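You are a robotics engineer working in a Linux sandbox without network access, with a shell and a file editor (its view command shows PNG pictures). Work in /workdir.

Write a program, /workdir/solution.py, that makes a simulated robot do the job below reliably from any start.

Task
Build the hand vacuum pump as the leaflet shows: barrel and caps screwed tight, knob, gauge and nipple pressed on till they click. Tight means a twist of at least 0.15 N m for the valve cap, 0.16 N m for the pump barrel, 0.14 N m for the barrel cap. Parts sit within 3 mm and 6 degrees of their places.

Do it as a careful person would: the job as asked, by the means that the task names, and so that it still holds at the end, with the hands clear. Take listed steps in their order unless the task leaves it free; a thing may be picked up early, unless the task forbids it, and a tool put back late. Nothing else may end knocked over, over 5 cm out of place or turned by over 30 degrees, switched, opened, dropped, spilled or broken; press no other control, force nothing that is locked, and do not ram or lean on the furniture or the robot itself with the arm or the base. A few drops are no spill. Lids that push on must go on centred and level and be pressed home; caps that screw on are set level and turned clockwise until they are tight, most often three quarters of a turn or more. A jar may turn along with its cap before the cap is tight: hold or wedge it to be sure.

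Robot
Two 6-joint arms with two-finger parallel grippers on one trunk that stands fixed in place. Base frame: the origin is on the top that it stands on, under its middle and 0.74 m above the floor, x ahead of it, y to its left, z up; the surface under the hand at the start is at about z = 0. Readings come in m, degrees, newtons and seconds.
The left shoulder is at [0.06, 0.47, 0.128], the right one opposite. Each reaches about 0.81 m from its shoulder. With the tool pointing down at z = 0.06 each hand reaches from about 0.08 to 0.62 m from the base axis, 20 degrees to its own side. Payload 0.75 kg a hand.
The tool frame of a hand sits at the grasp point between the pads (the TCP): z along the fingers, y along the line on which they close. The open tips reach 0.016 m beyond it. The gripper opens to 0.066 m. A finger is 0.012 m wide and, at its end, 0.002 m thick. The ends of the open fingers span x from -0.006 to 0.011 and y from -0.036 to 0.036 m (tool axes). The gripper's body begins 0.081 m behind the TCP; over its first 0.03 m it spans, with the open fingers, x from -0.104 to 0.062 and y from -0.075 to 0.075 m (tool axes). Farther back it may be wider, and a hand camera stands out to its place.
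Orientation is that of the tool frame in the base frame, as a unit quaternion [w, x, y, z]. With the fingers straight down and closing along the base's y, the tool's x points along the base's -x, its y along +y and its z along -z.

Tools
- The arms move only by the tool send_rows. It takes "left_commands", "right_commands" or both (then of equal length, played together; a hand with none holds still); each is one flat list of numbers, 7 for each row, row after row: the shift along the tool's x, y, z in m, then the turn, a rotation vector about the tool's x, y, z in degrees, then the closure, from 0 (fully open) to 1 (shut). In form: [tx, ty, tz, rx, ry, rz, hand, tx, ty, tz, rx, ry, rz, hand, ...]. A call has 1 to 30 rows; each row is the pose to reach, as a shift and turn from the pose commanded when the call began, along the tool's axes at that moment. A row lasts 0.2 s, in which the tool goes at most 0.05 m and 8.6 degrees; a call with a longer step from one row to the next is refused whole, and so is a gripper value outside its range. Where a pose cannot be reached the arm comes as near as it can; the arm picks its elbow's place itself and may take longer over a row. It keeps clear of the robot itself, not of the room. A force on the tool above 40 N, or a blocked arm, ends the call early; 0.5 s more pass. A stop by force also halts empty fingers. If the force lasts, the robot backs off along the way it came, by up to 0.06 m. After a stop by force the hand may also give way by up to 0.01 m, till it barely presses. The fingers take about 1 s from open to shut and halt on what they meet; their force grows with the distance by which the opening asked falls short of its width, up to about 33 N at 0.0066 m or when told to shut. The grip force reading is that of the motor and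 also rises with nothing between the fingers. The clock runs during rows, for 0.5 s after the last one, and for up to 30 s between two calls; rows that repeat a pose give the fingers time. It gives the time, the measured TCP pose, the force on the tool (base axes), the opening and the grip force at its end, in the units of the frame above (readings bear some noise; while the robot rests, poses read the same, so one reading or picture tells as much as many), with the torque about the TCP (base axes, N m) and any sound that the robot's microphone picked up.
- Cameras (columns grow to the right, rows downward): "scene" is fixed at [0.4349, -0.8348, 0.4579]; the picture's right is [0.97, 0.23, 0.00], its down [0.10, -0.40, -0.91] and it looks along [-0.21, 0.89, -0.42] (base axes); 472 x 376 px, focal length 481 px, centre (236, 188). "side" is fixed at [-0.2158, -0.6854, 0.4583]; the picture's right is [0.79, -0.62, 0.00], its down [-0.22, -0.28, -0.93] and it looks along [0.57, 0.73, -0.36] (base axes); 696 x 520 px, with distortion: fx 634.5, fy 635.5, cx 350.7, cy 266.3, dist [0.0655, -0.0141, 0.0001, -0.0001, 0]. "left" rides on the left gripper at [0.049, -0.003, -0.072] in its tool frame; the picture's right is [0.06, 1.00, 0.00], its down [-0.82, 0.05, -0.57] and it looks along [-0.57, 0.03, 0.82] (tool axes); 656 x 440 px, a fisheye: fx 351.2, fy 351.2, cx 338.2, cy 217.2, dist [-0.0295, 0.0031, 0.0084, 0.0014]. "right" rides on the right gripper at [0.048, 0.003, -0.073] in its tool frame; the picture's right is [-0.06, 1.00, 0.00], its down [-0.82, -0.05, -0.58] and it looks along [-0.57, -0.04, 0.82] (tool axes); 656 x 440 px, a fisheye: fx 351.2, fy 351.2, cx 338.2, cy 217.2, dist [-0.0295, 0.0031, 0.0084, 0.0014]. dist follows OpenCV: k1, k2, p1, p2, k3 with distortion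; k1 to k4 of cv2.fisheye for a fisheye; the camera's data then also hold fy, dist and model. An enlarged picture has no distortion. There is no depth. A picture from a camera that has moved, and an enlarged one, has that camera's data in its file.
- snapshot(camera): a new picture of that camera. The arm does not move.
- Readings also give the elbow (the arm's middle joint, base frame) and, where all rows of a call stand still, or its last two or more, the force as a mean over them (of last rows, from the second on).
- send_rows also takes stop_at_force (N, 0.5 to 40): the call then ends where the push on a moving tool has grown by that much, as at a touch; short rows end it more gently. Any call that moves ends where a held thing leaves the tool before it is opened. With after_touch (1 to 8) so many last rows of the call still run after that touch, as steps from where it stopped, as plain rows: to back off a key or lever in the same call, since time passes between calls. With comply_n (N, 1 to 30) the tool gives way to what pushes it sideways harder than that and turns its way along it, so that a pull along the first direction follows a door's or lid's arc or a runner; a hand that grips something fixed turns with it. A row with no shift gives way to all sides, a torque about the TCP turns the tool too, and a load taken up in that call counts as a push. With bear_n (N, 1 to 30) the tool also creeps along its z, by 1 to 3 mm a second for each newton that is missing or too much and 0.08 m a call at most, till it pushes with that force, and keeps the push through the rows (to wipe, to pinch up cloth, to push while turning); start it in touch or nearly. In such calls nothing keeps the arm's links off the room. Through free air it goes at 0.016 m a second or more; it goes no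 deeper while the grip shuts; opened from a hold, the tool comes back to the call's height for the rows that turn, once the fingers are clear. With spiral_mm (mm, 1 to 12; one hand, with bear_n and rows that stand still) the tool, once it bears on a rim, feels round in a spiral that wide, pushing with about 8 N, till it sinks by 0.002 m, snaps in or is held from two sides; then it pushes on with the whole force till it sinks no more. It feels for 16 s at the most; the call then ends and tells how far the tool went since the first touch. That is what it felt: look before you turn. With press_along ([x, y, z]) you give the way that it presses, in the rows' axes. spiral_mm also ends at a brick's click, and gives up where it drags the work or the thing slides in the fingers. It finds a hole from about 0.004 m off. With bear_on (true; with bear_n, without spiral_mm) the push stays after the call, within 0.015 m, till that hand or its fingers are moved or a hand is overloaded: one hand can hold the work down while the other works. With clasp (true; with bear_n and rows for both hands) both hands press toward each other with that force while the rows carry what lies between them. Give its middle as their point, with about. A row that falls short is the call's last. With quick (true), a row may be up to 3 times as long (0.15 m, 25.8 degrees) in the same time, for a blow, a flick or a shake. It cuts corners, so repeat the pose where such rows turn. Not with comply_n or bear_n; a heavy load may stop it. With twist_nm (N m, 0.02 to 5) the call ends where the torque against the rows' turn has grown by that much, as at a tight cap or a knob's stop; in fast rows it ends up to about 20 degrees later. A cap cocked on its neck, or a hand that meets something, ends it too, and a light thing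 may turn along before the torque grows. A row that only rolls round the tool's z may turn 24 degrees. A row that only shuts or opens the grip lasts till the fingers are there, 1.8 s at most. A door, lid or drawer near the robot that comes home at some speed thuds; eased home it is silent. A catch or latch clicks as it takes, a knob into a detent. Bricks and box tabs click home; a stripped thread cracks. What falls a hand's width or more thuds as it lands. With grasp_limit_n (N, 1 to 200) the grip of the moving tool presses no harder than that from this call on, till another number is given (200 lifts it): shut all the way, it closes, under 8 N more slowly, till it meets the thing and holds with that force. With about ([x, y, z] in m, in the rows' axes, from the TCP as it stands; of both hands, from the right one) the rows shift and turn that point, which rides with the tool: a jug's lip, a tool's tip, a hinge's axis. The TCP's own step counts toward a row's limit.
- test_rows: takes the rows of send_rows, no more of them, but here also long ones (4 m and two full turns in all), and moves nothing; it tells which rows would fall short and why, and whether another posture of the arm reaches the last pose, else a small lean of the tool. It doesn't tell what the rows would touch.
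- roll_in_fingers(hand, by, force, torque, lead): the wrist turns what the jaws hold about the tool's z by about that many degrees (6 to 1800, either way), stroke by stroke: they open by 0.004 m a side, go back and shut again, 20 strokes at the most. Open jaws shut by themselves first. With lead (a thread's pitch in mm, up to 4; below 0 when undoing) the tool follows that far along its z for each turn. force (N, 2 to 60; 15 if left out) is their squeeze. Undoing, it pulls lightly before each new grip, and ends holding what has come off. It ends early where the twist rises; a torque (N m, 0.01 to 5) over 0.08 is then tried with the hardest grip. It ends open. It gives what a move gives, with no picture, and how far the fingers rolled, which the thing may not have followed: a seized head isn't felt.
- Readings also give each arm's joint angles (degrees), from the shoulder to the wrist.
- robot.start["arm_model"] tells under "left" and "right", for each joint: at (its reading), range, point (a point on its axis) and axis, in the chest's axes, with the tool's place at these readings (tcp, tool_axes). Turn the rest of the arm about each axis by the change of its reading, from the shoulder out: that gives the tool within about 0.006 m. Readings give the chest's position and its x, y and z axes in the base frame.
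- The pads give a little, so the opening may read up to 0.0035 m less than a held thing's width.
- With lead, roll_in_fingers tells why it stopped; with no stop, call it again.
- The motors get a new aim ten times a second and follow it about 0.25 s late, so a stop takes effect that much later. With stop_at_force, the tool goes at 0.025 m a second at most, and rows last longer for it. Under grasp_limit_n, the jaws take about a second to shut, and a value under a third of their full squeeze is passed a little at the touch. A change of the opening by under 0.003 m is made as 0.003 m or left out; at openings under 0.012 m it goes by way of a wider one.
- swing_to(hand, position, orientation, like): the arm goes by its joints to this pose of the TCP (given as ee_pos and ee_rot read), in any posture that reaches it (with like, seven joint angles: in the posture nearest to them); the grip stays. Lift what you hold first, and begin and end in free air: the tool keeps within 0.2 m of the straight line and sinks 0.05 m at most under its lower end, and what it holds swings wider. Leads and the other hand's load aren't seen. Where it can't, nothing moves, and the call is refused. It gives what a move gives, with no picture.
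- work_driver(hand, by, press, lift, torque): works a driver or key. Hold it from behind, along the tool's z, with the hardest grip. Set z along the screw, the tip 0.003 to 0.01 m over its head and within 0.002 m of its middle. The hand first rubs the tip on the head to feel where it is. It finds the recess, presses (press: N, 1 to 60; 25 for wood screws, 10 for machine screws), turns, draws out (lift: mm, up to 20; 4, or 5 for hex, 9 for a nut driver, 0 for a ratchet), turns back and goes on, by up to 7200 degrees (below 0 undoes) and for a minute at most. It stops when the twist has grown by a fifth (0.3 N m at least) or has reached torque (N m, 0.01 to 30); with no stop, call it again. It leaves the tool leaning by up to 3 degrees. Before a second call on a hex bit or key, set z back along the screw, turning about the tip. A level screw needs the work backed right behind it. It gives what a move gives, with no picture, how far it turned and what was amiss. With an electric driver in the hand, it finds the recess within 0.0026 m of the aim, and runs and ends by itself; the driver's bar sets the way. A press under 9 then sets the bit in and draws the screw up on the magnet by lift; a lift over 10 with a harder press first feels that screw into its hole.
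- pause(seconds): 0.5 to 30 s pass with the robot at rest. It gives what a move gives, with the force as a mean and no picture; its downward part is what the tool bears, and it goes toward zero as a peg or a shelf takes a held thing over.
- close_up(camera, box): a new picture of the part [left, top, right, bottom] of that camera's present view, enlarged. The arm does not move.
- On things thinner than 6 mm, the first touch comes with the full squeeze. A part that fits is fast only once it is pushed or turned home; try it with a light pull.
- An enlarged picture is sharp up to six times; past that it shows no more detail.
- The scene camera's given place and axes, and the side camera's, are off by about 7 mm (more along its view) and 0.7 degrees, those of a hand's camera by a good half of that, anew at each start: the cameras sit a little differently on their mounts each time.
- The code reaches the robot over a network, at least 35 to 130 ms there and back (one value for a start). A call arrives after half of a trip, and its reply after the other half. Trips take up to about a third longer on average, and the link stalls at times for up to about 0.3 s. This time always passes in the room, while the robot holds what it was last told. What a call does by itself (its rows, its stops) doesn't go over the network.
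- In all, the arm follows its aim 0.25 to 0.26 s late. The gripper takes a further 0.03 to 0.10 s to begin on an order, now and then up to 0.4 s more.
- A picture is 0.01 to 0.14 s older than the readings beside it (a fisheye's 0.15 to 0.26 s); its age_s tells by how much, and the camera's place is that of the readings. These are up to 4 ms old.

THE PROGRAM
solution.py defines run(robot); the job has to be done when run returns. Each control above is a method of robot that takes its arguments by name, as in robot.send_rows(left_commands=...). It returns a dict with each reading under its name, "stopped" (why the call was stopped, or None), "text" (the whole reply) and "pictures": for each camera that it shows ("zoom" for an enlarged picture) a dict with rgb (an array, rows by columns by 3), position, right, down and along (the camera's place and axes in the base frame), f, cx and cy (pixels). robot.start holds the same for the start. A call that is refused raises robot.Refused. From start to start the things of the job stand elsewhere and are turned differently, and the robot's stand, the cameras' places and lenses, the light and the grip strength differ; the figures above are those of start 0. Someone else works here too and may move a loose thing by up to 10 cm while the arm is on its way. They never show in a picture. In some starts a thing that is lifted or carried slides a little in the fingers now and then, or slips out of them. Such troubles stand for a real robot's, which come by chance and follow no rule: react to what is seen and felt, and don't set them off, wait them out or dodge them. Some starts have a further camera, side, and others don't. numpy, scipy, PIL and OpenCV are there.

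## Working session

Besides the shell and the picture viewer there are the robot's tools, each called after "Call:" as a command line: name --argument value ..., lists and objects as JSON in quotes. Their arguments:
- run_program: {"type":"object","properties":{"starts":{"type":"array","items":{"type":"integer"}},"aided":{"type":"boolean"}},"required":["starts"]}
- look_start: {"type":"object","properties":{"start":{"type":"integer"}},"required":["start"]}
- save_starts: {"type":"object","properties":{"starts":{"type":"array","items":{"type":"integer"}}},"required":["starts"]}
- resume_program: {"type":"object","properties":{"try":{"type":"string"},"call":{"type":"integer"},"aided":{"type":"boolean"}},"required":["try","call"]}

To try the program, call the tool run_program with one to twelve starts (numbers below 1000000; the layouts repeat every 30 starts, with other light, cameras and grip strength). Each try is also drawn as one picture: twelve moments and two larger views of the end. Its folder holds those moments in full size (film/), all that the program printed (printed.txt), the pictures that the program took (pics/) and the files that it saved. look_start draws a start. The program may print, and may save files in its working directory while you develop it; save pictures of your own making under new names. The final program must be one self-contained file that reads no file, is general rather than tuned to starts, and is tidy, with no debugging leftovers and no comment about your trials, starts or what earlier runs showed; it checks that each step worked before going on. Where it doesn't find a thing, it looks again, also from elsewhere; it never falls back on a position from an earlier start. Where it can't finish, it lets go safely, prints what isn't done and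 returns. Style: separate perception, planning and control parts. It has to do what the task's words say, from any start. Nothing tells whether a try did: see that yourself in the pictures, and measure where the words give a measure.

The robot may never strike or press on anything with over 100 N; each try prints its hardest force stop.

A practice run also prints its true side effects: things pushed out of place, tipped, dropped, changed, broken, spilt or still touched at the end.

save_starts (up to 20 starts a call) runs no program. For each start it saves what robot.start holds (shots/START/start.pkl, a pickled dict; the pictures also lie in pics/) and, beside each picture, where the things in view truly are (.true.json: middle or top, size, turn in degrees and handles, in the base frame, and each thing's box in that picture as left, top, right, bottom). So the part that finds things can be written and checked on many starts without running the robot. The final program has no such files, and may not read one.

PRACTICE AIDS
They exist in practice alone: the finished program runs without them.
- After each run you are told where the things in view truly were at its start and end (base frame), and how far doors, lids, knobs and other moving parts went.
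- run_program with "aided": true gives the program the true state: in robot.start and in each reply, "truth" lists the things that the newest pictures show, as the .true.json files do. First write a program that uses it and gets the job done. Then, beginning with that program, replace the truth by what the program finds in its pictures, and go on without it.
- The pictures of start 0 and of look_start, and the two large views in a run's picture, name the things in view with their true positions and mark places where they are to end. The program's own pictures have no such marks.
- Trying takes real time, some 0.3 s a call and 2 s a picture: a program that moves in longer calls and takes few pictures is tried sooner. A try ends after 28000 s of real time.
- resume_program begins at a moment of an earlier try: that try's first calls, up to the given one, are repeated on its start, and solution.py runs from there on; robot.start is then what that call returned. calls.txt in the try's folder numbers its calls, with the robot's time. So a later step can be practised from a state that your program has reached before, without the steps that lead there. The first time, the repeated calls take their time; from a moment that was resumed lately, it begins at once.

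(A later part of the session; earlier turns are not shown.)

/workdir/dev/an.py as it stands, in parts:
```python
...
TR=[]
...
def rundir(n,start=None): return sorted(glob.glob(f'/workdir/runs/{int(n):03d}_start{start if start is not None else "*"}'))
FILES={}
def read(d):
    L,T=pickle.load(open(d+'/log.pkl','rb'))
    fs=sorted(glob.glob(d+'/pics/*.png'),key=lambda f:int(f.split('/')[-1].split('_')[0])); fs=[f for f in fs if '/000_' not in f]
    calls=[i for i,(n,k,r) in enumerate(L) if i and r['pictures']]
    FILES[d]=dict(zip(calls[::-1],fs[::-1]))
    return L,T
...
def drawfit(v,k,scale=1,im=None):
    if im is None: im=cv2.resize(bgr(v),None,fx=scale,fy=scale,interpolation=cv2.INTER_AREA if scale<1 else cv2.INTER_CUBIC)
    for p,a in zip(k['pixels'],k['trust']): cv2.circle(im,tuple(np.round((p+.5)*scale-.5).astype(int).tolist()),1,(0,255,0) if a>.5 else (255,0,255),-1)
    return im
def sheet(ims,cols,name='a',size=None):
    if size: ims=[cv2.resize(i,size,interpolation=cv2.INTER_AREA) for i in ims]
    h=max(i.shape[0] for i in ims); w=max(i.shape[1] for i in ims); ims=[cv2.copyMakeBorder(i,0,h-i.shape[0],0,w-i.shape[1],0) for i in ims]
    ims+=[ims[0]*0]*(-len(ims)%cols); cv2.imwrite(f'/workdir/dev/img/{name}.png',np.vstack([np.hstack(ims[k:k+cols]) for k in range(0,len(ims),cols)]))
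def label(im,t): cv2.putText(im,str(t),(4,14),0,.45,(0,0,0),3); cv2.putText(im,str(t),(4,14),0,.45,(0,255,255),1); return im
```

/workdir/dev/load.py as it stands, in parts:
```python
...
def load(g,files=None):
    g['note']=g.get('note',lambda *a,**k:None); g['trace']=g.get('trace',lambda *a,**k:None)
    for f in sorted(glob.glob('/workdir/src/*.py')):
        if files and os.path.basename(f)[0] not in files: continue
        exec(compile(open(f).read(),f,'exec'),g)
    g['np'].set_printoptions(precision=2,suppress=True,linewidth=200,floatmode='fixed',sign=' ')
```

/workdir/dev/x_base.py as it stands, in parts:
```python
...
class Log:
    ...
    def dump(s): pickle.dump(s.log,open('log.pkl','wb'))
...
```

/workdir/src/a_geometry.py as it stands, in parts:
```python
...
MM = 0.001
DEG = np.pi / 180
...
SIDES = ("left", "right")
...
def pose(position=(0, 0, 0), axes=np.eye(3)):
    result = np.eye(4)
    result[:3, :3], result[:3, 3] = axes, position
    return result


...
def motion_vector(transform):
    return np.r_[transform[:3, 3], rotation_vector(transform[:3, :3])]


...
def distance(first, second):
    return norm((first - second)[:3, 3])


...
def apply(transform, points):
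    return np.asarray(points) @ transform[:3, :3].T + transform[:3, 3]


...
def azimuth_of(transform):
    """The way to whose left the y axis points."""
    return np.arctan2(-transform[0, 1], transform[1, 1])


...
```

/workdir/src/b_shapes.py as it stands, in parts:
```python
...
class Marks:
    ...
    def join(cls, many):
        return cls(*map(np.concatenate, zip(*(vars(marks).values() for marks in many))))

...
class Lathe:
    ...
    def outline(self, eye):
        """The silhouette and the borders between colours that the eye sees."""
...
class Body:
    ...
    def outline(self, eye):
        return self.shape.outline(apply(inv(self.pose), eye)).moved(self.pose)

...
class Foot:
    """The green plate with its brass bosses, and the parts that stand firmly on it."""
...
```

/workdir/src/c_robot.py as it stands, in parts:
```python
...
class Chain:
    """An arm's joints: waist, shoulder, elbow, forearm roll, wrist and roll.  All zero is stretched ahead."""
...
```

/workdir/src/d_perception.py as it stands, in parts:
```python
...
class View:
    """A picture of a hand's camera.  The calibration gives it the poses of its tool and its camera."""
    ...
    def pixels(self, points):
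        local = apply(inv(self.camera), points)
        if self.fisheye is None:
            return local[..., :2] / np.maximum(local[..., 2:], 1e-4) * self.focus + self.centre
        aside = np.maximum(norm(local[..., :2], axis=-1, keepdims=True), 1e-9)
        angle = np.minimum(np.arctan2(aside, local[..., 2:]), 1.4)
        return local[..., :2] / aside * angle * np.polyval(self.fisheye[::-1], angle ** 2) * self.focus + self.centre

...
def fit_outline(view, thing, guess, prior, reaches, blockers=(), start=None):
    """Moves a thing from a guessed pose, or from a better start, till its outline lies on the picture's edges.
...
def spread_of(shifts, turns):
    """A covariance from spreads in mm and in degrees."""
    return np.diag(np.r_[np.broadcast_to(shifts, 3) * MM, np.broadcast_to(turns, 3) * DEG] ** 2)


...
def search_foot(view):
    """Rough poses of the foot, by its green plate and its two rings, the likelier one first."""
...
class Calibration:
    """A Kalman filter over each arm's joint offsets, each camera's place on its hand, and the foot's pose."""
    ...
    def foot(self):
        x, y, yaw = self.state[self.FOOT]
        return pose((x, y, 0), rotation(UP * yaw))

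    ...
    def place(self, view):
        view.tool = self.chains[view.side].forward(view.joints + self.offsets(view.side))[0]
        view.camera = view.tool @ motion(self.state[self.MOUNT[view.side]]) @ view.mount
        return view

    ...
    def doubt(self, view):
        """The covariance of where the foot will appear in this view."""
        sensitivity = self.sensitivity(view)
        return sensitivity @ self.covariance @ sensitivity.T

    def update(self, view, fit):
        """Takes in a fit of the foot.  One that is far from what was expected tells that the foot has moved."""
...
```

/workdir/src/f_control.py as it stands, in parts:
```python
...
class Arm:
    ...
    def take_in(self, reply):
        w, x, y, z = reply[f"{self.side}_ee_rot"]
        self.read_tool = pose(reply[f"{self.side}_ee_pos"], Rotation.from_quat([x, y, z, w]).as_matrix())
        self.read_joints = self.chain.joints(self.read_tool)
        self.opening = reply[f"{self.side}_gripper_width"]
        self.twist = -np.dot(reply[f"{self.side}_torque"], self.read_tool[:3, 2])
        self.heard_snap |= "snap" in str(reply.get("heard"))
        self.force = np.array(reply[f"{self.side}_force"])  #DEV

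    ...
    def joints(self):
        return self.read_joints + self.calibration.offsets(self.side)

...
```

```bash
cd /workdir; ls runs/032_start115; cat dev/sum.sh; W=190 sh dev/sum.sh 032 115 0 400 | head -120
```

```text
calls.txt
film
film.png
log.pkl
notes.txt
pics
printed.txt
solution.py
# usage: sum.sh run start [from to] [extra pattern]
f=$(ls -d /workdir/runs/*$1_start$2)/notes.txt
awk -v a=${3:-0} -v b=${4:-99999} '{n=substr($1,2)+0; if (n>=a && n<=b) print}' $f | grep -E "SLIP|PLAN|PRESS|CAUGHT|TIGHT|CLICK|CHECK|TROUBLE|seated|SCREW|NOT SEEN|surprise ([2-9][0-9]|[0-9]{3})|Error|Trouble|END|UNDONE${5:+|$5}" | sed -E 's/ +/ /g; s/\[ /[/g' | cut -c1-${W:-135}
[51] foot left support 0.35 n 600 miss [-11.32 -7.01 -12.31] [6.40 3.77 3.07] surprise 34
[54] foot left support 0.42 n 600 miss [-3.49 4.05 15.64] [-6.33 -0.01 -1.10] surprise 287
[57] foot left support 0.59 n 600 miss [10.31 2.41 20.08] [1.84 -1.12 2.18] surprise 344
[60] foot left support 0.60 n 600 miss [-7.24 -1.50 2.04] [1.09 0.34 -0.46] surprise 39
[63] foot left support 0.53 n 600 miss [-14.19 -8.62 -1.90] [0.11 2.81 -0.20] surprise 185
[66] foot left support 0.48 n 600 miss [-10.37 -16.92 9.94] [-1.40 1.98 -0.18] surprise 371
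[81] PLAN inlet valve left cost 0.2 pitch 0 take -43 give -56
[86] TROUBLE the inlet valve wasn't where it had been
[92] PLAN inlet valve left cost 0.9 pitch 6 take 175 release [342.92 210.27 4.10] tilt 1
[97] TROUBLE the inlet valve wasn't where it had been
[97] PLAN inlet valve left cost 0.2 pitch 6 take 0 release [342.89 210.27 4.11] tilt 1
[103] TROUBLE the inlet valve wasn't where it had been
[103] PLAN inlet valve left cost 0.6 pitch 15 take -179 release [343.00 210.17 4.08] tilt 1
[109] TROUBLE the inlet valve wasn't where it had been
[109] PLAN inlet valve left cost 0.2 pitch 0 take 3 give -56
[115] TROUBLE the inlet valve wasn't where it had been
[115] PLAN inlet valve left cost 0.4 pitch 0 take -27 give -56
[131] TROUBLE the inlet valve wasn't gripped
[141] PLAN inlet valve left cost 0.5 pitch 8 take -16 give -66
[156] TROUBLE the inlet valve slipped out of the fingers
[174] PLAN inlet valve left cost 2.5 pitch 6 take -143 ENDS release [347.20 222.78 11.53] tilt 90
[208] PLAN inlet valve left cost 1.4 pitch -36 take 72 release [342.21 207.41 5.37] tilt 13
[224] TROUBLE the inlet valve wasn't gripped
[225] END real 483 s, cpu 67 s, sim 330.4
```

```bash
cd /workdir; grep -E "foot|state|lookout|move left" runs/032_start115/notes.txt | head -50 | sed -E 's/ +/ /g; s/\[ /[/g' | cut -c1-200
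```

```text
[1] move left [280.00 450.00 260.00] az -0 [0.80 -1.70 0.20]
[4] foot lost []
[4] search_foot right 0.81 [0.35 0.00 0.00] 40.0
[4] foot right support 0.65 n 600 miss [354.64 0.68 3.32] [-1.92 0.04 38.62] surprise 2
[7] foot right support 0.64 n 600 miss [4.52 5.79 -1.50] [-0.39 0.18 -0.02] surprise 4
[10] foot right support 0.59 n 600 miss [3.05 1.52 -0.97] [0.09 -0.42 -0.10] surprise 5
[13] foot right support 0.57 n 600 miss [-2.64 -3.38 1.21] [-0.17 0.08 -0.35] surprise 11
[16] foot right support 0.63 n 600 miss [-0.64 0.09 0.44] [-0.00 0.07 -0.11] surprise 2
[19] foot right support 0.60 n 600 miss [0.51 1.14 0.97] [0.06 0.52 0.39] surprise 12
[22] foot right support 0.61 n 600 miss [0.14 0.35 -0.05] [0.04 0.50 0.34] surprise 6
[22] state right [0.05 0.03 -0.40 1.11 -1.10 2.49] [-5.32 0.51 4.59] [-0.18 0.18 0.06] foot [353.52 14.97] 36.58352771183963
[49] move left [393.36 82.32 150.00] az 176 [-0.26 2.48 -3.20]
[51] foot left support 0.35 n 600 miss [-11.32 -7.01 -12.31] [6.40 3.77 3.07] surprise 34
[52] move left [450.34 139.22 150.00] az -110 [-1.08 -0.73 -1.35]
[54] foot lost [(np.float64(0.23), 600)]
[54] search_foot left 0.79 [0.36 -0.00 0.00] 35.0
[54] foot left support 0.42 n 600 miss [-3.49 4.05 15.64] [-6.33 -0.01 -1.10] surprise 287
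[55] move left [300.13 49.13 150.00] az -60 [3.36 0.01 -4.37]
[57] foot lost [(np.float64(0.07), 600)]
[57] search_foot left 0.71 [0.38 0.01 0.00] 40.0
[57] foot left support 0.59 n 600 miss [10.31 2.41 20.08] [1.84 -1.12 2.18] surprise 344
[58] move left [247.84 181.57 150.00] az -57 [-2.59 0.56 0.43]
[60] foot left support 0.60 n 600 miss [-7.24 -1.50 2.04] [1.09 0.34 -0.46] surprise 39
[61] move left [241.13 52.65 150.00] az 3 [1.36 1.35 0.79]
[63] foot lost [(np.float64(0.06), 600)]
[63] search_foot left 0.77 [0.33 0.02 0.00] 40.0
[63] foot left support 0.53 n 600 miss [-14.19 -8.62 -1.90] [0.11 2.81 -0.20] surprise 185
[64] move left [339.89 30.11 150.00] az 77 [-1.60 -1.34 -1.97]
[66] foot lost [(np.float64(0.04), 600)]
[66] search_foot left 0.76 [0.34 0.01 0.00] 35.0
[66] foot left support 0.48 n 600 miss [-10.37 -16.92 9.94] [-1.40 1.98 -0.18] surprise 371
[66] state left [-0.02 -1.18 2.03 2.08 -0.66 2.69] [0.95 0.46 0.82] [-0.98 1.66 0.07] foot [347.39 9.67] 36.57900630880741
[67] move left [280.00 40.00 230.00] az -90 [2.41 0.12 -1.17]
[70] move left [280.00 150.00 230.00] az -90 [0.50 -2.04 -2.05]
[73] move left [280.00 260.00 230.00] az -90 [-0.62 -0.56 1.14]
[78] move left [280.00 370.00 230.00] az -90 [-0.13 -0.59 -0.02]
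[83] move left [343.14 210.27 76.30] az -43 [-1.31 4.09 1.45]
[87] move left [239.95 304.89 120.00] az -43 [2.29 -0.81 0.23]
[94] move left [383.47 309.98 74.65] az 175 [-4.62 -1.11 -0.94]
[100] move left [391.57 296.70 66.46] az 0 [-0.57 1.63 -2.24]
[106] move left [393.82 303.25 64.20] az -179 [0.82 1.26 -0.33]
[112] move left [396.06 297.32 74.70] az 3 [-0.30 0.44 -2.14]
[117] move left [381.54 302.83 76.32] az -27 [0.94 -1.00 -0.92]
[132] move left [258.91 368.99 120.00] az -27 [2.25 -1.96 1.21]
[143] move left [381.95 309.90 72.83] az -16 [-4.92 4.84 0.18]
[159] move left [246.39 293.33 120.00] az -43 [2.46 -0.83 0.63]
[163] move left [200.92 143.55 120.00] az 13 [0.58 3.16 -2.98]
[166] move left [369.42 321.42 160.00] az -106 [-3.27 -1.97 -2.78]
[176] move left [459.77 84.66 61.54] az -143 [1.89 2.25 1.06]
[191] move left [344.19 209.93 60.75] az -18 [-0.32 -0.12 2.91]
```

```bash
cd /workdir; cat > dev/fs.py <<'E'
import re,glob,numpy as np,sys
rows=[]
for f in sorted(glob.glob('runs/0[23]*/notes.txt')):
    if int(f[5:8])<int(sys.argv[1]): continue
    prev=''
    for l in open(f):
        m=re.match(r'\[(\d+)\] foot (\w+) support ([\d.]+) n (\d+) miss \[(.*?)\] \[(.*?)\] surprise (\d+)',l)
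        if m: rows.append((f[5:-10],int(m[1]),m[2],float(m[3]),int(m[4]),np.array(m[5].split(),float),np.array(m[6].split(),float),int(m[7])))
s=np.array([r[3] for r in rows]); print(len(s),np.histogram(s,np.arange(.3,.85,.025)))
su=np.array([r[7] for r in rows]); print(np.histogram(su,[0,5,10,15,20,25,30,40,60,100,1e9]))
for r in rows:
    if r[3]<0.45 or r[7]>25: print(r)
E
python3 dev/fs.py 28 | cut -c1-170 | sed 's/array//g; s/  */ /g'
```

```text
1541 (([ 0, 1, 0, 6, 7, 24, 22, 46, 64, 148, 155, 300, 183,
 233, 134, 120, 54, 29, 8, 6, 0]), ([0.3 , 0.325, 0.35 , 0.375, 0.4 , 0.425, 0.45 , 0.475, 0.5 ,
 0.525, 0.55 , 0.575, 0.6 , 0.625, 0.65 , 0.675, 0.7 , 0.725,
 0.75 , 0.775, 0.8 , 0.825]))
(([1168, 250, 71, 23, 13, 2, 6, 2, 1, 5]), ([0.0e+00, 5.0e+00, 1.0e+01, 1.5e+01, 2.0e+01, 2.5e+01, 3.0e+01,
 4.0e+01, 6.0e+01, 1.0e+02, 1.0e+09]))
('028_start61', 240, 'left', 0.43, 540, ([-0.2 , -0.54, 0.63]), ([0.2 , 0.08, 0.1 ]), 2)
('028_start65', 69, 'left', 0.41, 600, ([ 5.18, -0.72, -1.43]), ([-0.14, 0.57, 0.13]), 8)
('029_start60', 68, 'left', 0.62, 471, ([ 2.2 , 1.11, -0.35]), ([-0.84, -0.08, 0.27]), 27)
('029_start60', 708, 'right', 0.66, 420, ([-0. , 0.55, 2.08]), ([-0.1 , -1.05, -0.33]), 31)
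('029_start62', 178, 'right', 0.44, 514, ([-0.08, -0.14, -0.27]), ([0.11, 0.03, 0.02]), 1)
('029_start66', 66, 'left', 0.44, 600, ([ 6.06, -2.13, 2.72]), ([0.44, 0.73, 0.08]), 8)
('029_start69', 66, 'left', 0.45, 600, ([3.12, 2.54, 4.58]), ([ 1.33, -0.64, -0.02]), 31)
('029_start69', 254, 'left', 0.44, 540, ([0.01, 0.13, 0.02]), ([ 0.39, -0.07, -0.07]), 3)
('029_start88', 10, 'right', 0.57, 600, ([-6.58, -5.24, 4.17]), ([-1.91, -0.41, 0.33]), 44)
('029_start88', 55, 'left', 0.43, 600, ([ 2.85, -4.56, -0.96]), ([ 0.4 , -0.49, -0. ]), 4)
('029_start89', 63, 'left', 0.44, 600, ([-2.02, -3.47, -3.04]), ([0.36, 0.25, 0.13]), 14)
('030_start99', 62, 'left', 0.47, 600, ([2.27, 0.53, 6.55]), ([ 0.62, -0.39, -0.29]), 37)
('031_start104', 76, 'left', 0.44, 600, ([-0.25, -1.75, -1.58]), ([ 1.09, -0.37, -0.17]), 7)
('031_start111', 51, 'left', 0.44, 600, ([ 0.28, -6.4 , 3.3 ]), ([-2.25, 1.66, 0.18]), 4)
('031_start111', 54, 'left', 0.43, 600, ([-1.48, 0.45, 6.03]), ([1.15, 1.51, 0.12]), 50)
('031_start111', 262, 'left', 0.41, 594, ([ 0.22, -0.4 , -0.07]), ([-0.5 , 0.24, -0.11]), 6)
('031_start111', 266, 'left', 0.4, 493, ([ 0.5 , -0.44, -0.69]), ([-0.97, -0.26, 0.04]), 20)
('031_start111', 273, 'left', 0.39, 509, ([-0.31, -0.24, -0.32]), ([-0.9 , 0.01, -0.09]), 16)
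('031_start111', 281, 'left', 0.4, 510, ([ 0.17, -0.09, -0.3 ]), ([-0.79, -0.12, -0.01]), 12)
('031_start111', 290, 'left', 0.41, 548, ([ 0.04, 0.12, -0.18]), ([-0.67, 0.13, -0.1 ]), 10)
('031_start111', 300, 'left', 0.4, 513, ([ 0.02, -0.49, -0.08]), ([-0.73, -0.06, 0.06]), 10)
('031_start111', 312, 'left', 0.38, 532, ([ 0.1 , 0.09, -0.39]), ([-0.65, -0.04, -0.06]), 9)
('031_start111', 322, 'left', 0.39, 570, ([ 0.05, -0.31, -0.25]), ([-0.58, 0.09, -0.11]), 8)
('032_start104', 938, 'left', 0.44, 448, ([ 0.03, 0.29, -0.39]), ([0.06, 0.4 , 0.09]), 4)
('032_start111', 54, 'left', 0.45, 600, ([-1.79, 0.16, 5.33]), ([1.01, 1.3 , 0.07]), 38)
('032_start111', 324, 'left', 0.41, 595, ([-0.15, -0.79, -0.13]), ([-0.52, 0.27, -0.13]), 7)
('032_start111', 328, 'left', 0.41, 492, ([ 0.31, -0.35, -0.36]), ([-0.96, -0.24, 0.01]), 18)
('032_start111', 340, 'left', 0.42, 521, ([ 0.13, -0.35, -0.8 ]), ([-0.79, 0.5 , -0.32]), 25)
('032_start113', 1087, 'left', 0.65, 443, ([0.61, 0.76, 3.18]), ([0.37, 0.1 , 0.07]), 67)
('032_start115', 51, 'left', 0.35, 600, ([-11.32, -7.01, -12.31]), ([6.4 , 3.77, 3.07]), 34)
('032_start115', 54, 'left', 0.42, 600, ([-3.49, 4.05, 15.64]), ([-6.33, -0.01, -1.1 ]), 287)
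('032_start115', 57, 'left', 0.59, 600, ([10.31, 2.41, 20.08]), ([ 1.84, -1.12, 2.18]), 344)
('032_start115', 60, 'left', 0.6, 600, ([-7.24, -1.5 , 2.04]), ([ 1.09, 0.34, -0.46]), 39)
('032_start115', 63, 'left', 0.53, 600, ([-14.19, -8.62, -1.9 ]), ([ 0.11, 2.81, -0.2 ]), 185)
('032_start115', 66, 'left', 0.48, 600, ([-10.37, -16.92, 9.94]), ([-1.4 , 1.98, -0.18]), 371)
('032_start125', 434, 'left', 0.68, 490, ([ 17.2 , -16.09, -0.15]), ([ -0.15, -0.2 , -13.31]), 6337)
```

```bash
cd /workdir; cat dev/an.py dev/load.py dev/rp.py dev/res.py; ls runs/032_start115/pics | head; du -sh runs; df -h /workdir | tail -1
```

```text
import sys; sys.path.insert(0,'/workdir/dev')
import load,pickle,glob,cv2
TR=[]
def trace(kind,**k): TR.append((kind,k))
load.load(globals())
cv2.setLogLevel(0)
def rundir(n,start=None): return sorted(glob.glob(f'/workdir/runs/{int(n):03d}_start{start if start is not None else "*"}'))
FILES={}
def read(d):
    L,T=pickle.load(open(d+'/log.pkl','rb'))
    fs=sorted(glob.glob(d+'/pics/*.png'),key=lambda f:int(f.split('/')[-1].split('_')[0])); fs=[f for f in fs if '/000_' not in f]
    calls=[i for i,(n,k,r) in enumerate(L) if i and r['pictures']]
    FILES[d]=dict(zip(calls[::-1],fs[::-1]))
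    return L,T
def mkview(d,v):
    V=View.__new__(View); V.__dict__.update(v); f=FILES[d][v['call']] if v['call'] else f"{d}/pics/000_{v['side']}.png"
    V.rgb=cv2.imread(f)[:,:,::-1].astype(np.float32); return V
def truths(L,i=None):
    out={}
    for n,k,r in (L if i is None else L[i:i+1]):
        for t in r.get('truth',[]) or []: out[(t['name'],tuple(t['centre']))]=t
    return list(out.values())
def bgr(v,g=1): return ((v.rgb[:,:,::-1]/255)**g*255).astype(np.uint8).copy()
def drawfit(v,k,scale=1,im=None):
    if im is None: im=cv2.resize(bgr(v),None,fx=scale,fy=scale,interpolation=cv2.INTER_AREA if scale<1 else cv2.INTER_CUBIC)
    for p,a in zip(k['pixels'],k['trust']): cv2.circle(im,tuple(np.round((p+.5)*scale-.5).astype(int).tolist()),1,(0,255,0) if a>.5 else (255,0,255),-1)
    return im
def sheet(ims,cols,name='a',size=None):
    if size: ims=[cv2.resize(i,size,interpolation=cv2.INTER_AREA) for i in ims]
    h=max(i.shape[0] for i in ims); w=max(i.shape[1] for i in ims); ims=[cv2.copyMakeBorder(i,0,h-i.shape[0],0,w-i.shape[1],0) for i in ims]
    ims+=[ims[0]*0]*(-len(ims)%cols); cv2.imwrite(f'/workdir/dev/img/{name}.png',np.vstack([np.hstack(ims[k:k+cols]) for k in range(0,len(ims),cols)]))
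def label(im,t): cv2.putText(im,str(t),(4,14),0,.45,(0,0,0),3); cv2.putText(im,str(t),(4,14),0,.45,(0,255,255),1); return im
import glob,sys,re,pickle,os
def source(files=None,dev=True):
    out=[]
    for f in sorted(glob.glob('/workdir/src/*.py')):
        if files and os.path.basename(f)[0] not in files: continue
        out.append(open(f).read().rstrip('\n')+'\n')
    return '\n\n'.join(out)
def load(g,files=None):
    g['note']=g.get('note',lambda *a,**k:None); g['trace']=g.get('trace',lambda *a,**k:None)
    for f in sorted(glob.glob('/workdir/src/*.py')):
        if files and os.path.basename(f)[0] not in files: continue
        exec(compile(open(f).read(),f,'exec'),g)
    g['np'].set_printoptions(precision=2,suppress=True,linewidth=200,floatmode='fixed',sign=' ')
# replays righting from the true end state of a run
from an import *
import time
PARTS={s.part.name:s.part for s in STEPS}
def scene_from(d, done):
    L,T=read(d); start=L[0][2]
    chains={s:Chain(start,s) for s in SIDES}; cal=Calibration(chains); sc=Scene(cal); sc.items=[]
    first,last={}, {}
    for n,k,r in L:
        ts=[t for t in r.get('truth',[]) or [] if t['name'] in PARTS or t['name']=='pump foot']
        for t in ts:
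            if n=='start' or len(first)<40: first.setdefault((t['name'],round(t['centre'][1],1)),t)
        for name in {t['name'] for t in ts}: last[name]=[t for t in ts if t['name']==name]
    f=last['pump foot'][0]; cal.state[24:]=[*f['centre'][:2],f['yaw']*DEG]; cal.covariance[24:,24:]*=1e-6
    for st in STEPS[:done]: sc.foot.bodies.append(Body(st.part.shape,pose(st.site+UP*st.home)))
    for name,ts in last.items():
        for t in ts:
            if name in PARTS and t['tilt']<5 and norm(np.array(t['centre'][:2])-f['centre'][:2])>0.1:
                sc.items.append(Item(PARTS[name].shape,pose(np.array(t['centre'])-UP*PARTS[name].shape.height/2),PARTS[name]))
    sc.stands=[np.array([*t['centre'][:2],0.004]) for t in first.values() if t['name'] in PARTS and t['centre'][2]<0.05 and norm(np.array(t['centre'][:2])-f['centre'][:2])>0.1]
    return sc
if __name__=='__main__':
  for start,done,part,mid,axis in [(104,3,VALVE_CAP,(294,261,20),(-.42,.91,0)),(111,3,VALVE_CAP,(414,192,20),(.41,.9,0)),(107,10,NIPPLE,(383,-105,29),(.96,.28,0))]:
    sc=scene_from(rundir(31,start)[0],done)
    it=Item(part.shape,pose(np.array(mid)*MM-UP*part.shape.height/2),part).turned_to(unit(np.array(axis,float))); sc.items.append(it)
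    pl=Planner(sc,None); t=time.time()
    try:
        p=pl.righting(it); print(start,p.way[0],p.way[1]/DEG,'cost',p.cost,p.part is part,p.release[:3,3]/MM,tilt_of(p.release)/DEG, time.time()-t)
        print('  held',held_pose(p.grip,it)[:3,2:].T, 'tool pitch', pitch_of(p.release@inv(held_pose(p.grip,it)))/DEG)
    except Trouble as e: print(start,e, sorted(t.cost for t in pl.takes(it))[:3], len(pl.free_stands(part,it)))
# one line per start: outcome from the notes and the last truth
import sys,glob,pickle,re
for d in sorted(glob.glob('/workdir/runs/%03d_start*'%int(sys.argv[1])),key=lambda d:int(d.split('start')[1])):
    n=open(d+'/notes.txt').read(); p=open(d+'/printed.txt').read().strip()
    tr=re.findall(r'TROUBLE (.*)',n)
    print(d.split('_')[1],'slips',n.count('SLIP'),'caught',n.count('CAUGHT'),'troubles',len(tr),'|',p[:110],'|',re.findall(r'sim (\S+)',n))
    for t in dict.fromkeys(tr):
        if 'emulated' not in t: print('     ',tr.count(t),t)
000_left.json
000_left.png
000_right.json
000_right.png
000_scene.json
000_scene.png
000_side.json
000_side.png
005_right.json
005_right.png
3.8G	runs
/dev/vda        252G  5.4G   76G   7% /
```

```bash
cd /workdir/dev; cat > cal.py <<'E'
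# collects the calibration views of earlier runs
from an import *
import re
def calviews(d):
    L,T=read(d); start=L[0][2]; chains={s:Chain(start,s) for s in SIDES}; out=[]
    notes=open(d+'/notes.txt').read().split('\n'); n=0
    for l in notes:
        if ' state ' in l: n+=1
        if n==2: break
        m=re.match(r'\[(\d+)\] foot (left|right) support',l)
        if m:
            i,side=int(m[1]),m[2]; r=L[i-1][2]
            w,x,y,z=r[side+'_ee_rot']; tool=pose(r[side+'_ee_pos'],Rotation.from_quat([x,y,z,w]).as_matrix())
            p=dict(L[i][2]['pictures'][side]); p['rgb']=cv2.imread(FILES[d][i])[:,:,::-1]
            out.append(View(p,side,chains[side].joints(tool),tool,r[side+'_gripper_width'])); out[-1].call=i
    return chains,out
if __name__=='__main__':
    allv={}
    for d in sorted(glob.glob('/workdir/runs/0[23]*')):
        if int(d.split('/')[-1][:3])>=26:
            try:
                c,v=calviews(d)
                for x in v: x.rgb=x.rgb.astype(np.uint8)
                allv[d.split('start')[1]]=(L0:=read(d)[0][0][2],[vars(x) for x in v])
            except Exception as e: print(d,repr(e))
    pickle.dump(allv,open('calviews.pkl','wb')); print({k:len(v[1]) for k,v in allv.items()})
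E
OMP_NUM_THREADS=1 python3 cal.py
```

```text
{'38': 13, '40': 13, '61': 13, '63': 13, '65': 13, '60': 13, '62': 13, '66': 13, '69': 13, '70': 7, '72': 13, '77': 13, '78': 13, '84': 13, '86': 13, '88': 13, '89': 13, '101': 13, '91': 13, '93': 13, '95': 13, '97': 13, '99': 13, '102': 13, '104': 13, '107': 13, '111': 13, '113': 13, '115': 13, '118': 13, '121': 13, '125': 13}
```

```bash
cd /workdir/dev; cat > cal2.py <<'E'
from an import *
import time
ALL=pickle.load(open('calviews.pkl','rb'))
def views(k):
    start,vs=ALL[k]; out=[]
    for v in vs:
        V=View.__new__(View); V.__dict__.update(v); V.rgb=V.rgb.astype(np.float32); out.append(V)
    return {s:Chain(start,s) for s in SIDES},out
def old(cal,view,foot):
    prior=4*cal.doubt(view)+spread_of(2,.3); fits=[]
    good=lambda:[f for f in fits if f.support>.33 and f.length>150]
    if cal.knows_foot: fits.append(fit_outline(view,foot,cal.foot,prior,(8,4,2,1,.5)))
    if not good(): fits+=[fit_outline(view,foot,g,prior+spread_of((20,20,0),(0,0,10)),(20,12,8,4,2,1,.5)) for g in search_foot(view)]
    return max(fits,key=lambda f:f.support)
if __name__=='__main__':
  for k in sys.argv[1:]:
    chains,vs=views(k); cal=Calibration(chains); foot=Foot(); ims=[]
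    for v in vs:
        cal.place(v); TR.clear()
        fit=old(cal,v,foot)
        miss=motion_vector(inv(cal.foot)@fit.pose)
        prior=4*cal.doubt(v)+spread_of(2,.3)
        alts=[fit_outline(v,foot,cal.foot,prior,r) for r in [(20,12,8,4,2,1,.5),(8,6,4,3,2,1.5,1,.7,.5)]]
        alts+=[fit_outline(v,foot,g,prior+spread_of((20,20,0),(0,0,10)),(20,12,8,4,2,1,.5)) for g in search_foot(v)[:1]]
        print(k,v.call,v.side,'%.2f'%fit.support,miss[:3]/MM,miss[3:]/DEG,'|',' '.join('%.2f d%.1f/%.1f'%(a.support,distance(a.pose,fit.pose)/MM,norm(motion_vector(inv(a.pose)@fit.pose)[3:])/DEG) for a in alts))
        if v.side=='left':
            m=foot.outline(apply(inv(fit.pose),v.eye)); ims.append(label(drawfit(v,dict(pixels=v.pixels(apply(fit.pose,m.points)),trust=np.ones(len(m)))),v.call))
        cal.update(v,fit)
    sheet(ims,2,'a')
E
OMP_NUM_THREADS=1 python3 cal2.py 88 115 111
```

```text
88 4 right 0.51 [285.74 -74.73   4.35] [-3.85  3.50 51.27] | 0.00 d330.2/47.9 0.00 d297.8/52.3 0.51 d0.0/0.0
88 7 right 0.64 [-7.59  5.12 -0.22] [-1.44 -2.23 -0.28] | 0.63 d0.0/0.0 0.64 d0.0/0.0 0.64 d0.0/0.0
88 10 right 0.57 [-6.58 -5.24  4.17] [-1.91 -0.41  0.33] | 0.57 d0.0/0.0 0.57 d0.0/0.0 0.57 d0.0/0.0
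88 13 right 0.62 [ 5.24  3.22  1.07] [ 0.11 -0.37 -0.46] | 0.62 d0.0/0.0 0.62 d0.0/0.0 0.62 d0.0/0.0
88 16 right 0.55 [-0.02  0.00  0.04] [-0.79 -0.33  0.16] | 0.55 d0.0/0.0 0.54 d0.0/0.0 0.54 d0.0/0.0
88 19 right 0.56 [-0.07 -0.22 -0.86] [-0.47 -0.05  0.18] | 0.56 d0.0/0.0 0.56 d0.0/0.0 0.56 d0.0/0.0
88 22 right 0.59 [ 0.51 -1.04 -0.24] [ 0.35 -0.16  0.29] | 0.59 d0.0/0.0 0.58 d0.0/0.0 0.59 d0.0/0.0
88 52 left 0.55 [-5.93 16.00  1.72] [ 4.21  3.10 -1.98] | 0.55 d0.0/0.0 0.55 d0.0/0.0 0.55 d0.0/0.0
88 55 left 0.43 [ 2.85 -4.56 -0.96] [ 0.40 -0.49 -0.00] | 0.44 d0.1/0.1 0.45 d0.1/0.1 0.43 d0.0/0.0
88 58 left 0.54 [-3.36 -5.48  1.51] [ 0.01  0.05 -0.12] | 0.54 d0.0/0.0 0.54 d0.0/0.0 0.54 d0.0/0.0
88 61 left 0.56 [ 0.08  0.40  0.56] [ 0.16 -0.03  0.06] | 0.56 d0.0/0.0 0.56 d0.0/0.0 0.56 d0.1/0.0
88 64 left 0.57 [ 0.18 -1.92  1.02] [-0.27  0.12  0.01] | 0.57 d0.0/0.0 0.57 d0.0/0.0 0.57 d0.0/0.0
88 67 left 0.54 [-0.16  0.63 -0.20] [-0.14  0.21 -0.07] | 0.53 d0.0/0.0 0.54 d0.0/0.0 0.54 d0.0/0.0
115 4 right 0.65 [ 354.64    0.68    3.32] [-1.92  0.04 38.62] | 0.03 d356.7/35.6 0.03 d356.7/35.7 0.65 d0.0/0.0
115 7 right 0.64 [ 4.52  5.79 -1.50] [-0.39  0.18 -0.02] | 0.64 d0.0/0.0 0.64 d0.0/0.0 0.64 d0.0/0.0
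115 10 right 0.59 [ 3.05  1.52 -0.97] [ 0.09 -0.42 -0.10] | 0.59 d0.0/0.0 0.59 d0.0/0.0 0.59 d0.1/0.0
115 13 right 0.57 [-2.64 -3.38  1.21] [-0.17  0.08 -0.35] | 0.57 d0.0/0.0 0.57 d0.0/0.0 0.57 d0.0/0.0
115 16 right 0.63 [-0.64  0.09  0.44] [-0.00  0.07 -0.11] | 0.63 d0.0/0.0 0.63 d0.0/0.0 0.63 d0.0/0.0
115 19 right 0.60 [ 0.51  1.14  0.97] [ 0.06  0.52  0.39] | 0.60 d0.0/0.0 0.60 d0.0/0.0 0.60 d0.0/0.0
115 22 right 0.61 [ 0.14  0.35 -0.05] [ 0.04  0.50  0.34] | 0.61 d0.0/0.0 0.61 d0.0/0.0 0.61 d0.0/0.0
115 51 left 0.35 [-11.32  -7.01 -12.31] [ 6.40  3.77  3.07] | 0.58 d19.7/6.5 0.58 d19.7/6.4 0.58 d19.7/6.4
115 54 left 0.42 [-3.49  4.05 15.64] [-6.33 -0.01 -1.10] | 0.42 d0.2/0.1 0.42 d0.2/0.1 0.42 d0.0/0.0
115 57 left 0.59 [ 10.31   2.41  20.08] [ 1.84 -1.12  2.18] | 0.59 d0.0/0.1 0.07 d24.4/1.6 0.59 d0.0/0.0
115 60 left 0.60 [-7.24 -1.50  2.04] [ 1.09  0.34 -0.46] | 0.60 d0.0/0.0 0.60 d0.0/0.0 0.60 d0.0/0.0
115 63 left 0.53 [-14.19  -8.62  -1.90] [ 0.11  2.81 -0.20] | 0.54 d0.0/0.1 0.53 d0.0/0.1 0.53 d0.0/0.0
115 66 left 0.48 [-10.37 -16.92   9.94] [-1.40  1.98 -0.18] | 0.48 d0.1/0.2 0.04 d25.3/2.4 0.48 d0.0/0.0
111 4 right 0.76 [ 342.30 -118.94    5.72] [-2.69 -2.86 -1.84] | 0.00 d359.8/4.3 0.00 d348.9/4.0 0.76 d0.0/0.0
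111 7 right 0.69 [ 5.74  5.16  0.68] [-0.60  0.27 -0.30] | 0.68 d0.0/0.0 0.68 d0.0/0.0 0.68 d0.0/0.0
111 10 right 0.59 [ 1.47 -1.86  0.80] [-0.79  0.71 -0.38] | 0.59 d0.0/0.0 0.59 d0.0/0.0 0.59 d0.0/0.0
111 13 right 0.55 [-1.92 -2.45  0.32] [-0.47  0.43 -0.05] | 0.55 d0.0/0.0 0.56 d0.0/0.0 0.55 d0.0/0.0
111 16 right 0.57 [-1.10 -0.72 -0.62] [ 0.03  0.26  0.00] | 0.57 d0.0/0.0 0.57 d0.0/0.0 0.58 d0.0/0.0
111 19 right 0.56 [-0.06  0.61  0.67] [ 0.09  0.07  0.10] | 0.56 d0.0/0.0 0.56 d0.0/0.0 0.56 d0.1/0.1
111 22 right 0.63 [ 0.40 -0.43 -0.11] [-0.21 -0.37  0.02] | 0.63 d0.0/0.0 0.63 d0.0/0.0 0.63 d0.0/0.0
111 51 left 0.45 [ 0.01 -6.58  3.72] [-2.12  1.97  0.10] | 0.45 d0.0/0.0 0.45 d0.1/0.0 0.45 d0.0/0.0
111 54 left 0.45 [-1.79  0.16  5.33] [ 1.01  1.30  0.07] | 0.45 d0.0/0.0 0.45 d0.1/0.1 0.46 d0.3/0.2
111 57 left 0.60 [-0.04  4.34 -0.68] [ 1.21  0.03  0.13] | 0.60 d0.0/0.0 0.60 d0.0/0.0 0.60 d0.0/0.0
111 60 left 0.61 [ 0.78  1.51  1.18] [ 0.58 -0.22  0.06] | 0.61 d0.0/0.0 0.61 d0.0/0.0 0.61 d0.0/0.0
111 63 left 0.58 [ 2.25  0.43  1.26] [ 0.09 -0.10 -0.08] | 0.58 d0.0/0.0 0.58 d0.0/0.0 0.58 d0.1/0.0
111 66 left 0.62 [ 1.24 -0.42  0.07] [-0.05 -0.45  0.05] | 0.62 d0.0/0.0 0.62 d0.0/0.0 0.62 d0.1/0.0
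```

View /workdir/dev/img/a.png

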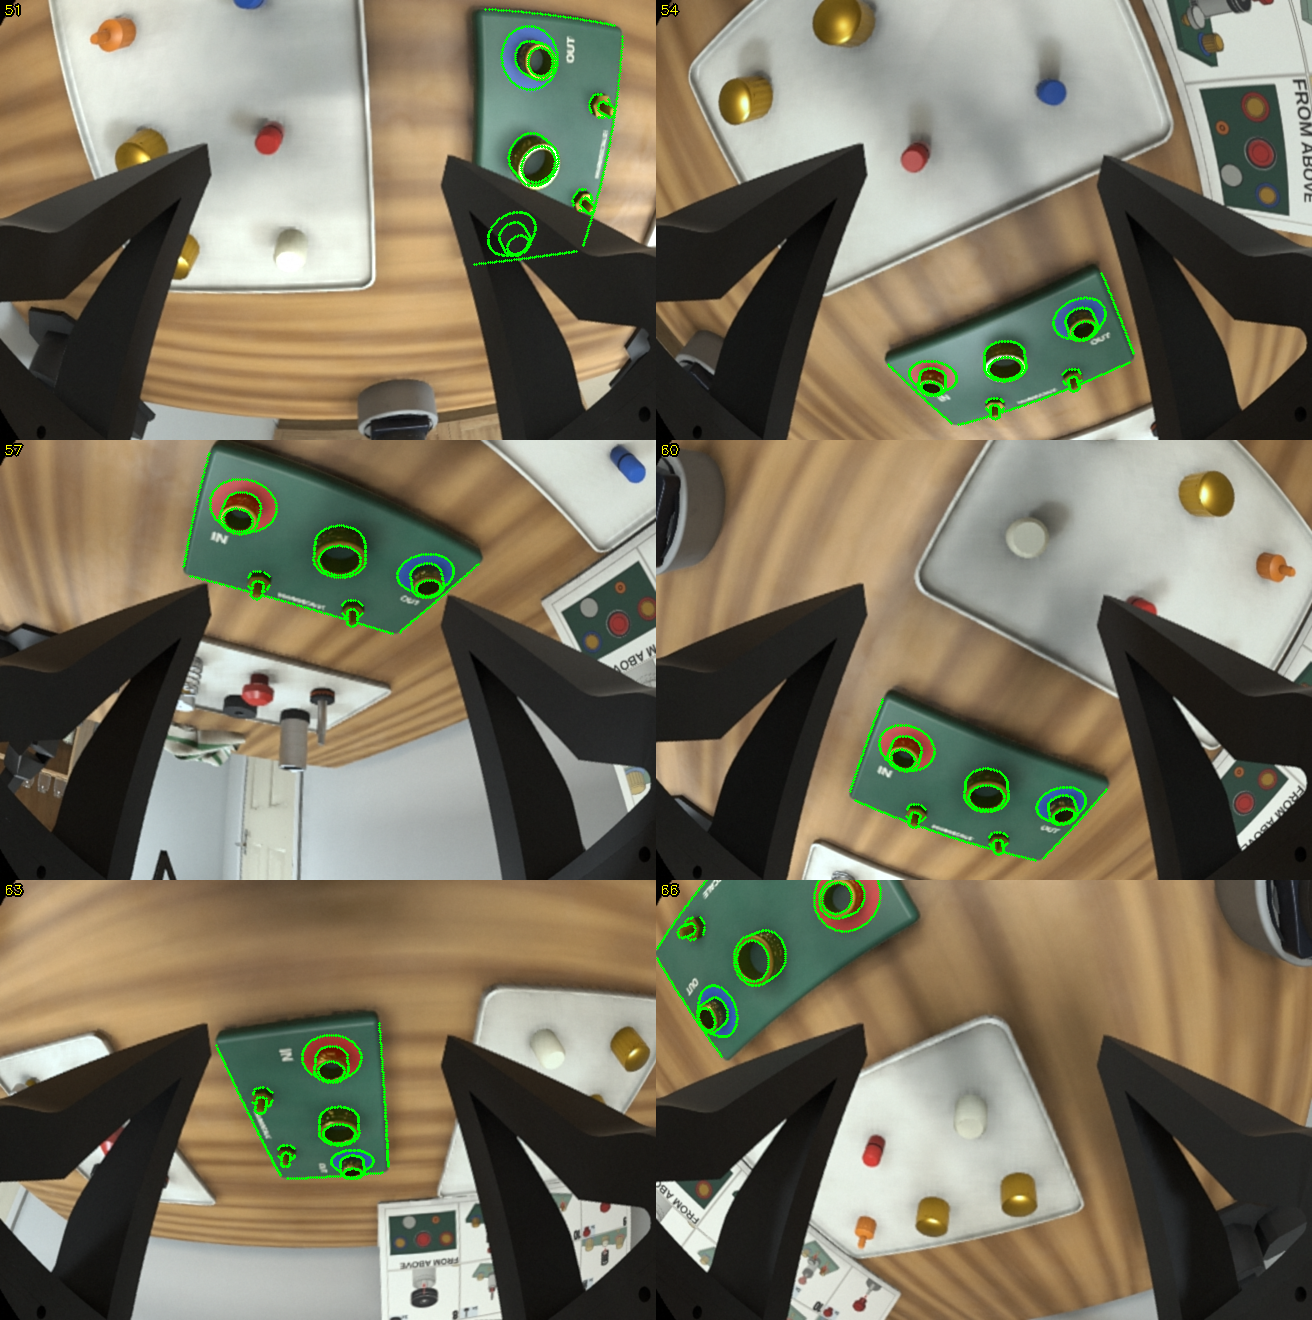

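```bash
cd /workdir; W=170 sh dev/sum.sh 032 125 290 470 "stroke|tighten|foot|gripped|lowered|in hand|send_rows" | head -90
```

```text
[291] SLIP valve cap 10 13 [275.83 132.47 70.36]
[293] TROUBLE slipped (emulated)
[309] PLAN valve cap left cost 0.6 pitch 0 take -57 give -23
[322] gripped valve cap 30.2
[323] send_rows >> stopped in row 6 (left hand): the held thing left the tool; the commanded pose is now the measured one
[323] TROUBLE the valve cap slipped out of the fingers
[339] PLAN valve cap left cost 0.5 pitch 0 take -57 give -23
[352] gripped valve cap 30.2
[356] foot left support 0.68 n 483 miss [0.23 0.26 -0.08] [0.11 -0.07 -0.32] surprise 1
[357] in hand valve cap match 0.89 [-0.37 0.54 0.54] [-0.03 -0.01]
[360] foot left support 0.64 n 508 miss [-0.09 -0.42 -0.18] [0.05 0.04 -0.10] surprise 1
[361] in hand valve cap match 0.80 [-0.01 0.47 0.02] [-0.02 0.00]
[367] lowered valve cap 23.8 rest 24.0
[368] seated valve cap 23.8 rest 24.0 attempt 0 force 4
[373] foot left support 0.68 n 600 miss [-0.50 0.13 0.01] [0.05 0.09 0.03] surprise 2
[374] CHECK valve cap match 0.92 [0.90 -0.26 -0.55] tilt 0.2 TRUE valve cap [2.00 -0.00 -1.00] z 24 tilt 0
[374] SCREW left cost 0.6 [0.00 87.10 -212.90 -62.90]
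[378] foot left support 0.65 n 505 miss [-0.07 0.10 0.14] [0.09 -0.28 0.08] surprise 2
[386] stroke 300 twist 0.17 w 30.9 [-0.42 0.26 -0.02] None
[391] stroke 599 twist 0.13 w 30.9 [-0.50 0.03 0.37] None
[396] stroke 899 twist 0.10 w 30.9 [-0.48 0.14 -0.57] None
[400] send_rows >> stopped in row 25 (left hand): the torque grew by the amount asked; the commanded pose is now the measured one
[400] stroke 1103 twist -0.23 w 30.9 [-0.30 0.55 0.03] stopped in row 25 (left hand): the torque grew by the amount asked; the commanded pose is now the measured one
[401] tighten -119 0.25
[402] tighten -121 0.30
[403] tighten -124 0.29
[404] tighten -127 0.31
[405] tighten -130 0.31
[406] tighten -133 0.30
[407] tighten -136 0.27
[408] tighten -139 0.37
[409] tighten -142 0.37
[410] tighten -145 0.39
[411] stroke 1170 twist 0.03 w 22.4 [9.13 -1.06 0.37] None
[415] send_rows >> stopped in row 5 (left hand): the torque grew by the amount asked; the commanded pose is now the measured one
[415] stroke 1186 twist -0.14 w 26.6 [-6.57 -4.00 -1.34] stopped in row 5 (left hand): the torque grew by the amount asked; the commanded pose is now the measured one
[416] tighten 68 0.27
[417] send_rows >> stopped in row 1 (left hand): the held thing left the tool; the commanded pose is now the measured one
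[417] tighten 64 -0.06
[418] tighten 61 0.08
[419] tighten 58 0.12
[420] tighten 55 0.10
[421] tighten 52 0.19
[422] tighten 50 0.18
[423] tighten 47 0.17
[424] tighten 43 0.19
[425] tighten 40 0.19
[426] stroke 1440 twist 0.13 w 0.0 [-12.60 -5.08 0.62] None
[432] TROUBLE the valve cap didn't get tight
[434] foot lost [(np.float64(0.04), 519)]
[434] search_foot left 0.56 [0.32 0.08 0.00] 130.0
[434] foot left support 0.68 n 490 miss [17.20 -16.09 -0.15] [-0.15 -0.20 -13.31] surprise 6337
[435] CHECK valve cap match 0.87 [0.25 -0.02 -4.88] tilt 0.3 TRUE valve cap [1.00 -1.00 -0.00] z 20 tilt 0
[435] SCREW left cost 1.2 [8.00 89.67 -210.33 -60.33]
[439] foot left support 0.63 n 600 miss [0.69 -0.06 0.39] [0.12 -0.25 -0.08] surprise 3
[446] send_rows >> stopped in row 3 (left hand): the torque grew by the amount asked; the commanded pose is now the measured one
[446] stroke 4 twist -0.46 w 30.2 [-1.30 -3.17 0.72] stopped in row 3 (left hand): the torque grew by the amount asked; the commanded pose is now the measured one
[447] tighten 84 0.34
[448] tighten 81 0.32
[449] tighten 78 0.49
[449] TIGHT valve cap turned 4 twist 0.49 running 0.14
[454] foot left support 0.65 n 600 miss [-0.18 0.16 0.36] [0.12 -0.20 -0.03] surprise 3
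[455] CHECK valve cap match 0.91 [0.61 -0.83 -0.87] tilt 0.1 TRUE valve cap [1.00 -1.00 -0.00] z 20 tilt 0
[455] PLAN air filter left cost 0.1 pitch 0 take -40 give -48
[464] TROUBLE the air filter wasn't where it had been
```

```bash
cd /workdir/dev; cat > lg.py <<'E'
from an import *
d=rundir(sys.argv[1],sys.argv[2])[0]; L,T=read(d); side=sys.argv[5]
for i in range(int(sys.argv[3]),int(sys.argv[4])):
    n,k,r=L[i]
    if side+'_ee_pos' not in r: print(i,n); continue
    w,x,y,z=r[side+'_ee_rot']; t=pose(r[side+'_ee_pos'],Rotation.from_quat([x,y,z,w]).as_matrix())
    print(i,n,len(k.get(side+'_commands',[]))//7,'t %.1f'%r['time_s'],t[:3,3]/MM,'az %.1f'%(azimuth_of(t)/DEG),'F',r[side+'_force'],'T',r[side+'_torque'],'w %.1f'%(r[side+'_gripper_width']/MM),r[side+'_grasp_force'],str(r['stopped'])[:0],r.get('heard',''))
E
python3 lg.py 32 125 394 418 left; cat ../runs/032_start125/printed.txt | head
```

```text
394 send_rows 1 t 557.9 [ 258.60   74.30   48.40] az 83.3 F [0.6, -3.6, 1.6] T [0.31, 0.07, 0.02] w 30.9 28.9  
395 send_rows 30 t 568.9 [ 258.90   74.60   47.30] az -177.5 F [-0.5, 1.5, 0.7] T [0.27, 0.11, 0.12] w 30.9 29.1  
396 send_rows 4 t 570.3 [ 258.80   74.40   47.20] az 143.7 F [-0.4, 0.0, 0.8] T [0.19, 0.01, 0.11] w 30.9 29.4  
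397 send_rows 1 t 571.3 [ 258.90   75.00   47.30] az 143.4 F [-1.3, 2.6, -1.8] T [-0.19, -0.02, 0.12] w 47.9 0.0  
398 send_rows 19 t 575.9 [ 259.40   73.50   48.40] az 82.9 F [-0.1, 0.8, -1.3] T [-0.06, -0.07, -0.15] w 47.9 0.0  
399 send_rows 1 t 577.1 [ 258.40   73.40   48.30] az 83.5 F [0.6, -1.1, 0.0] T [-0.02, 0.13, -0.01] w 30.9 28.2  
400 send_rows 30 t 584.6 [ 259.00   74.80   47.80] az -120.5 F [-0.3, 2.0, 0.3] T [-0.16, 0.18, -0.24] w 30.9 28.5  
401 send_rows 1 t 585.4 [ 259.10   74.90   47.70] az -122.6 F [-6.2, 9.1, 2.3] T [-0.15, -0.25, 0.24] w 30.9 29.4  
402 send_rows 1 t 586.2 [ 259.00   74.70   47.70] az -125.3 F [-5.2, 10.6, 0.8] T [-0.15, 0.06, 0.29] w 30.9 29.0  
403 send_rows 1 t 587.0 [ 258.90   74.60   47.70] az -128.4 F [3.9, -9.8, 0.2] T [0.15, 0.06, 0.3] w 30.9 29.6  
404 send_rows 1 t 587.9 [ 258.90   74.70   47.70] az -131.4 F [2.5, -8.6, 0.5] T [0.1, 0.07, 0.32] w 30.7 29.1  
405 send_rows 1 t 588.7 [ 259.30   74.90   47.60] az -134.3 F [3.5, -7.9, -2.3] T [0.04, 0.0, 0.31] w 30.2 28.8  
406 send_rows 1 t 589.5 [ 259.20   74.80   47.60] az -137.2 F [3.8, -8.3, -1.3] T [0.05, -0.01, 0.3] w 30.2 29.0  
407 send_rows 1 t 590.3 [ 259.00   74.70   47.60] az -140.3 F [3.5, -10.1, 0.0] T [0.13, 0.0, 0.28] w 30.1 28.7  
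408 send_rows 1 t 591.1 [ 259.00   74.70   47.50] az -143.2 F [1.3, -7.0, -2.5] T [0.07, -0.04, 0.37] w 30.1 28.7  
409 send_rows 1 t 591.9 [ 259.10   74.90   47.50] az -146.3 F [3.1, -10.2, 0.3] T [0.23, -0.01, 0.38] w 30.2 28.9  
410 send_rows 1 t 592.7 [ 259.40   75.00   47.50] az -149.2 F [-4.0, 6.4, 1.2] T [-0.06, -0.04, 0.39] w 30.2 28.9  
411 send_rows 9 t 596.7 [ 268.30   73.00   48.30] az 144.3 F [2.2, 1.9, -0.5] T [-0.38, -0.23, 0.01] w 22.4 28.9  
412 send_rows 1 t 598.0 [ 261.60   73.80   47.50] az 143.7 F [2.3, -6.6, 0.8] T [0.13, 0.04, 0.1] w 48.4 0.1  
413 send_rows 19 t 602.4 [ 259.20   75.30   46.20] az 82.9 F [0.5, -1.5, -0.3] T [0.1, 0.03, -0.1] w 48.4 0.0  
414 send_rows 1 t 603.8 [ 256.40   75.20   46.30] az 83.3 F [-2.0, 2.6, -0.2] T [-0.09, 0.13, -0.15] w 30.1 28.9  
415 send_rows 30 t 605.8 [ 252.60   70.30   46.40] az 66.6 F [0.7, -1.8, -0.1] T [0.12, 0.18, -0.14] w 26.6 29.1  
416 send_rows 1 t 606.6 [ 252.10   70.40   46.50] az 64.1 F [-3.6, -1.9, -8.3] T [-0.25, -0.16, 0.26] w 26.2 29.1  
417 send_rows 1 t 608.2 [ 249.60   67.20   47.90] az 60.2 F [3.4, -4.1, 0.9] T [0.1, 0.11, -0.06] w 0.0 22.5  
```

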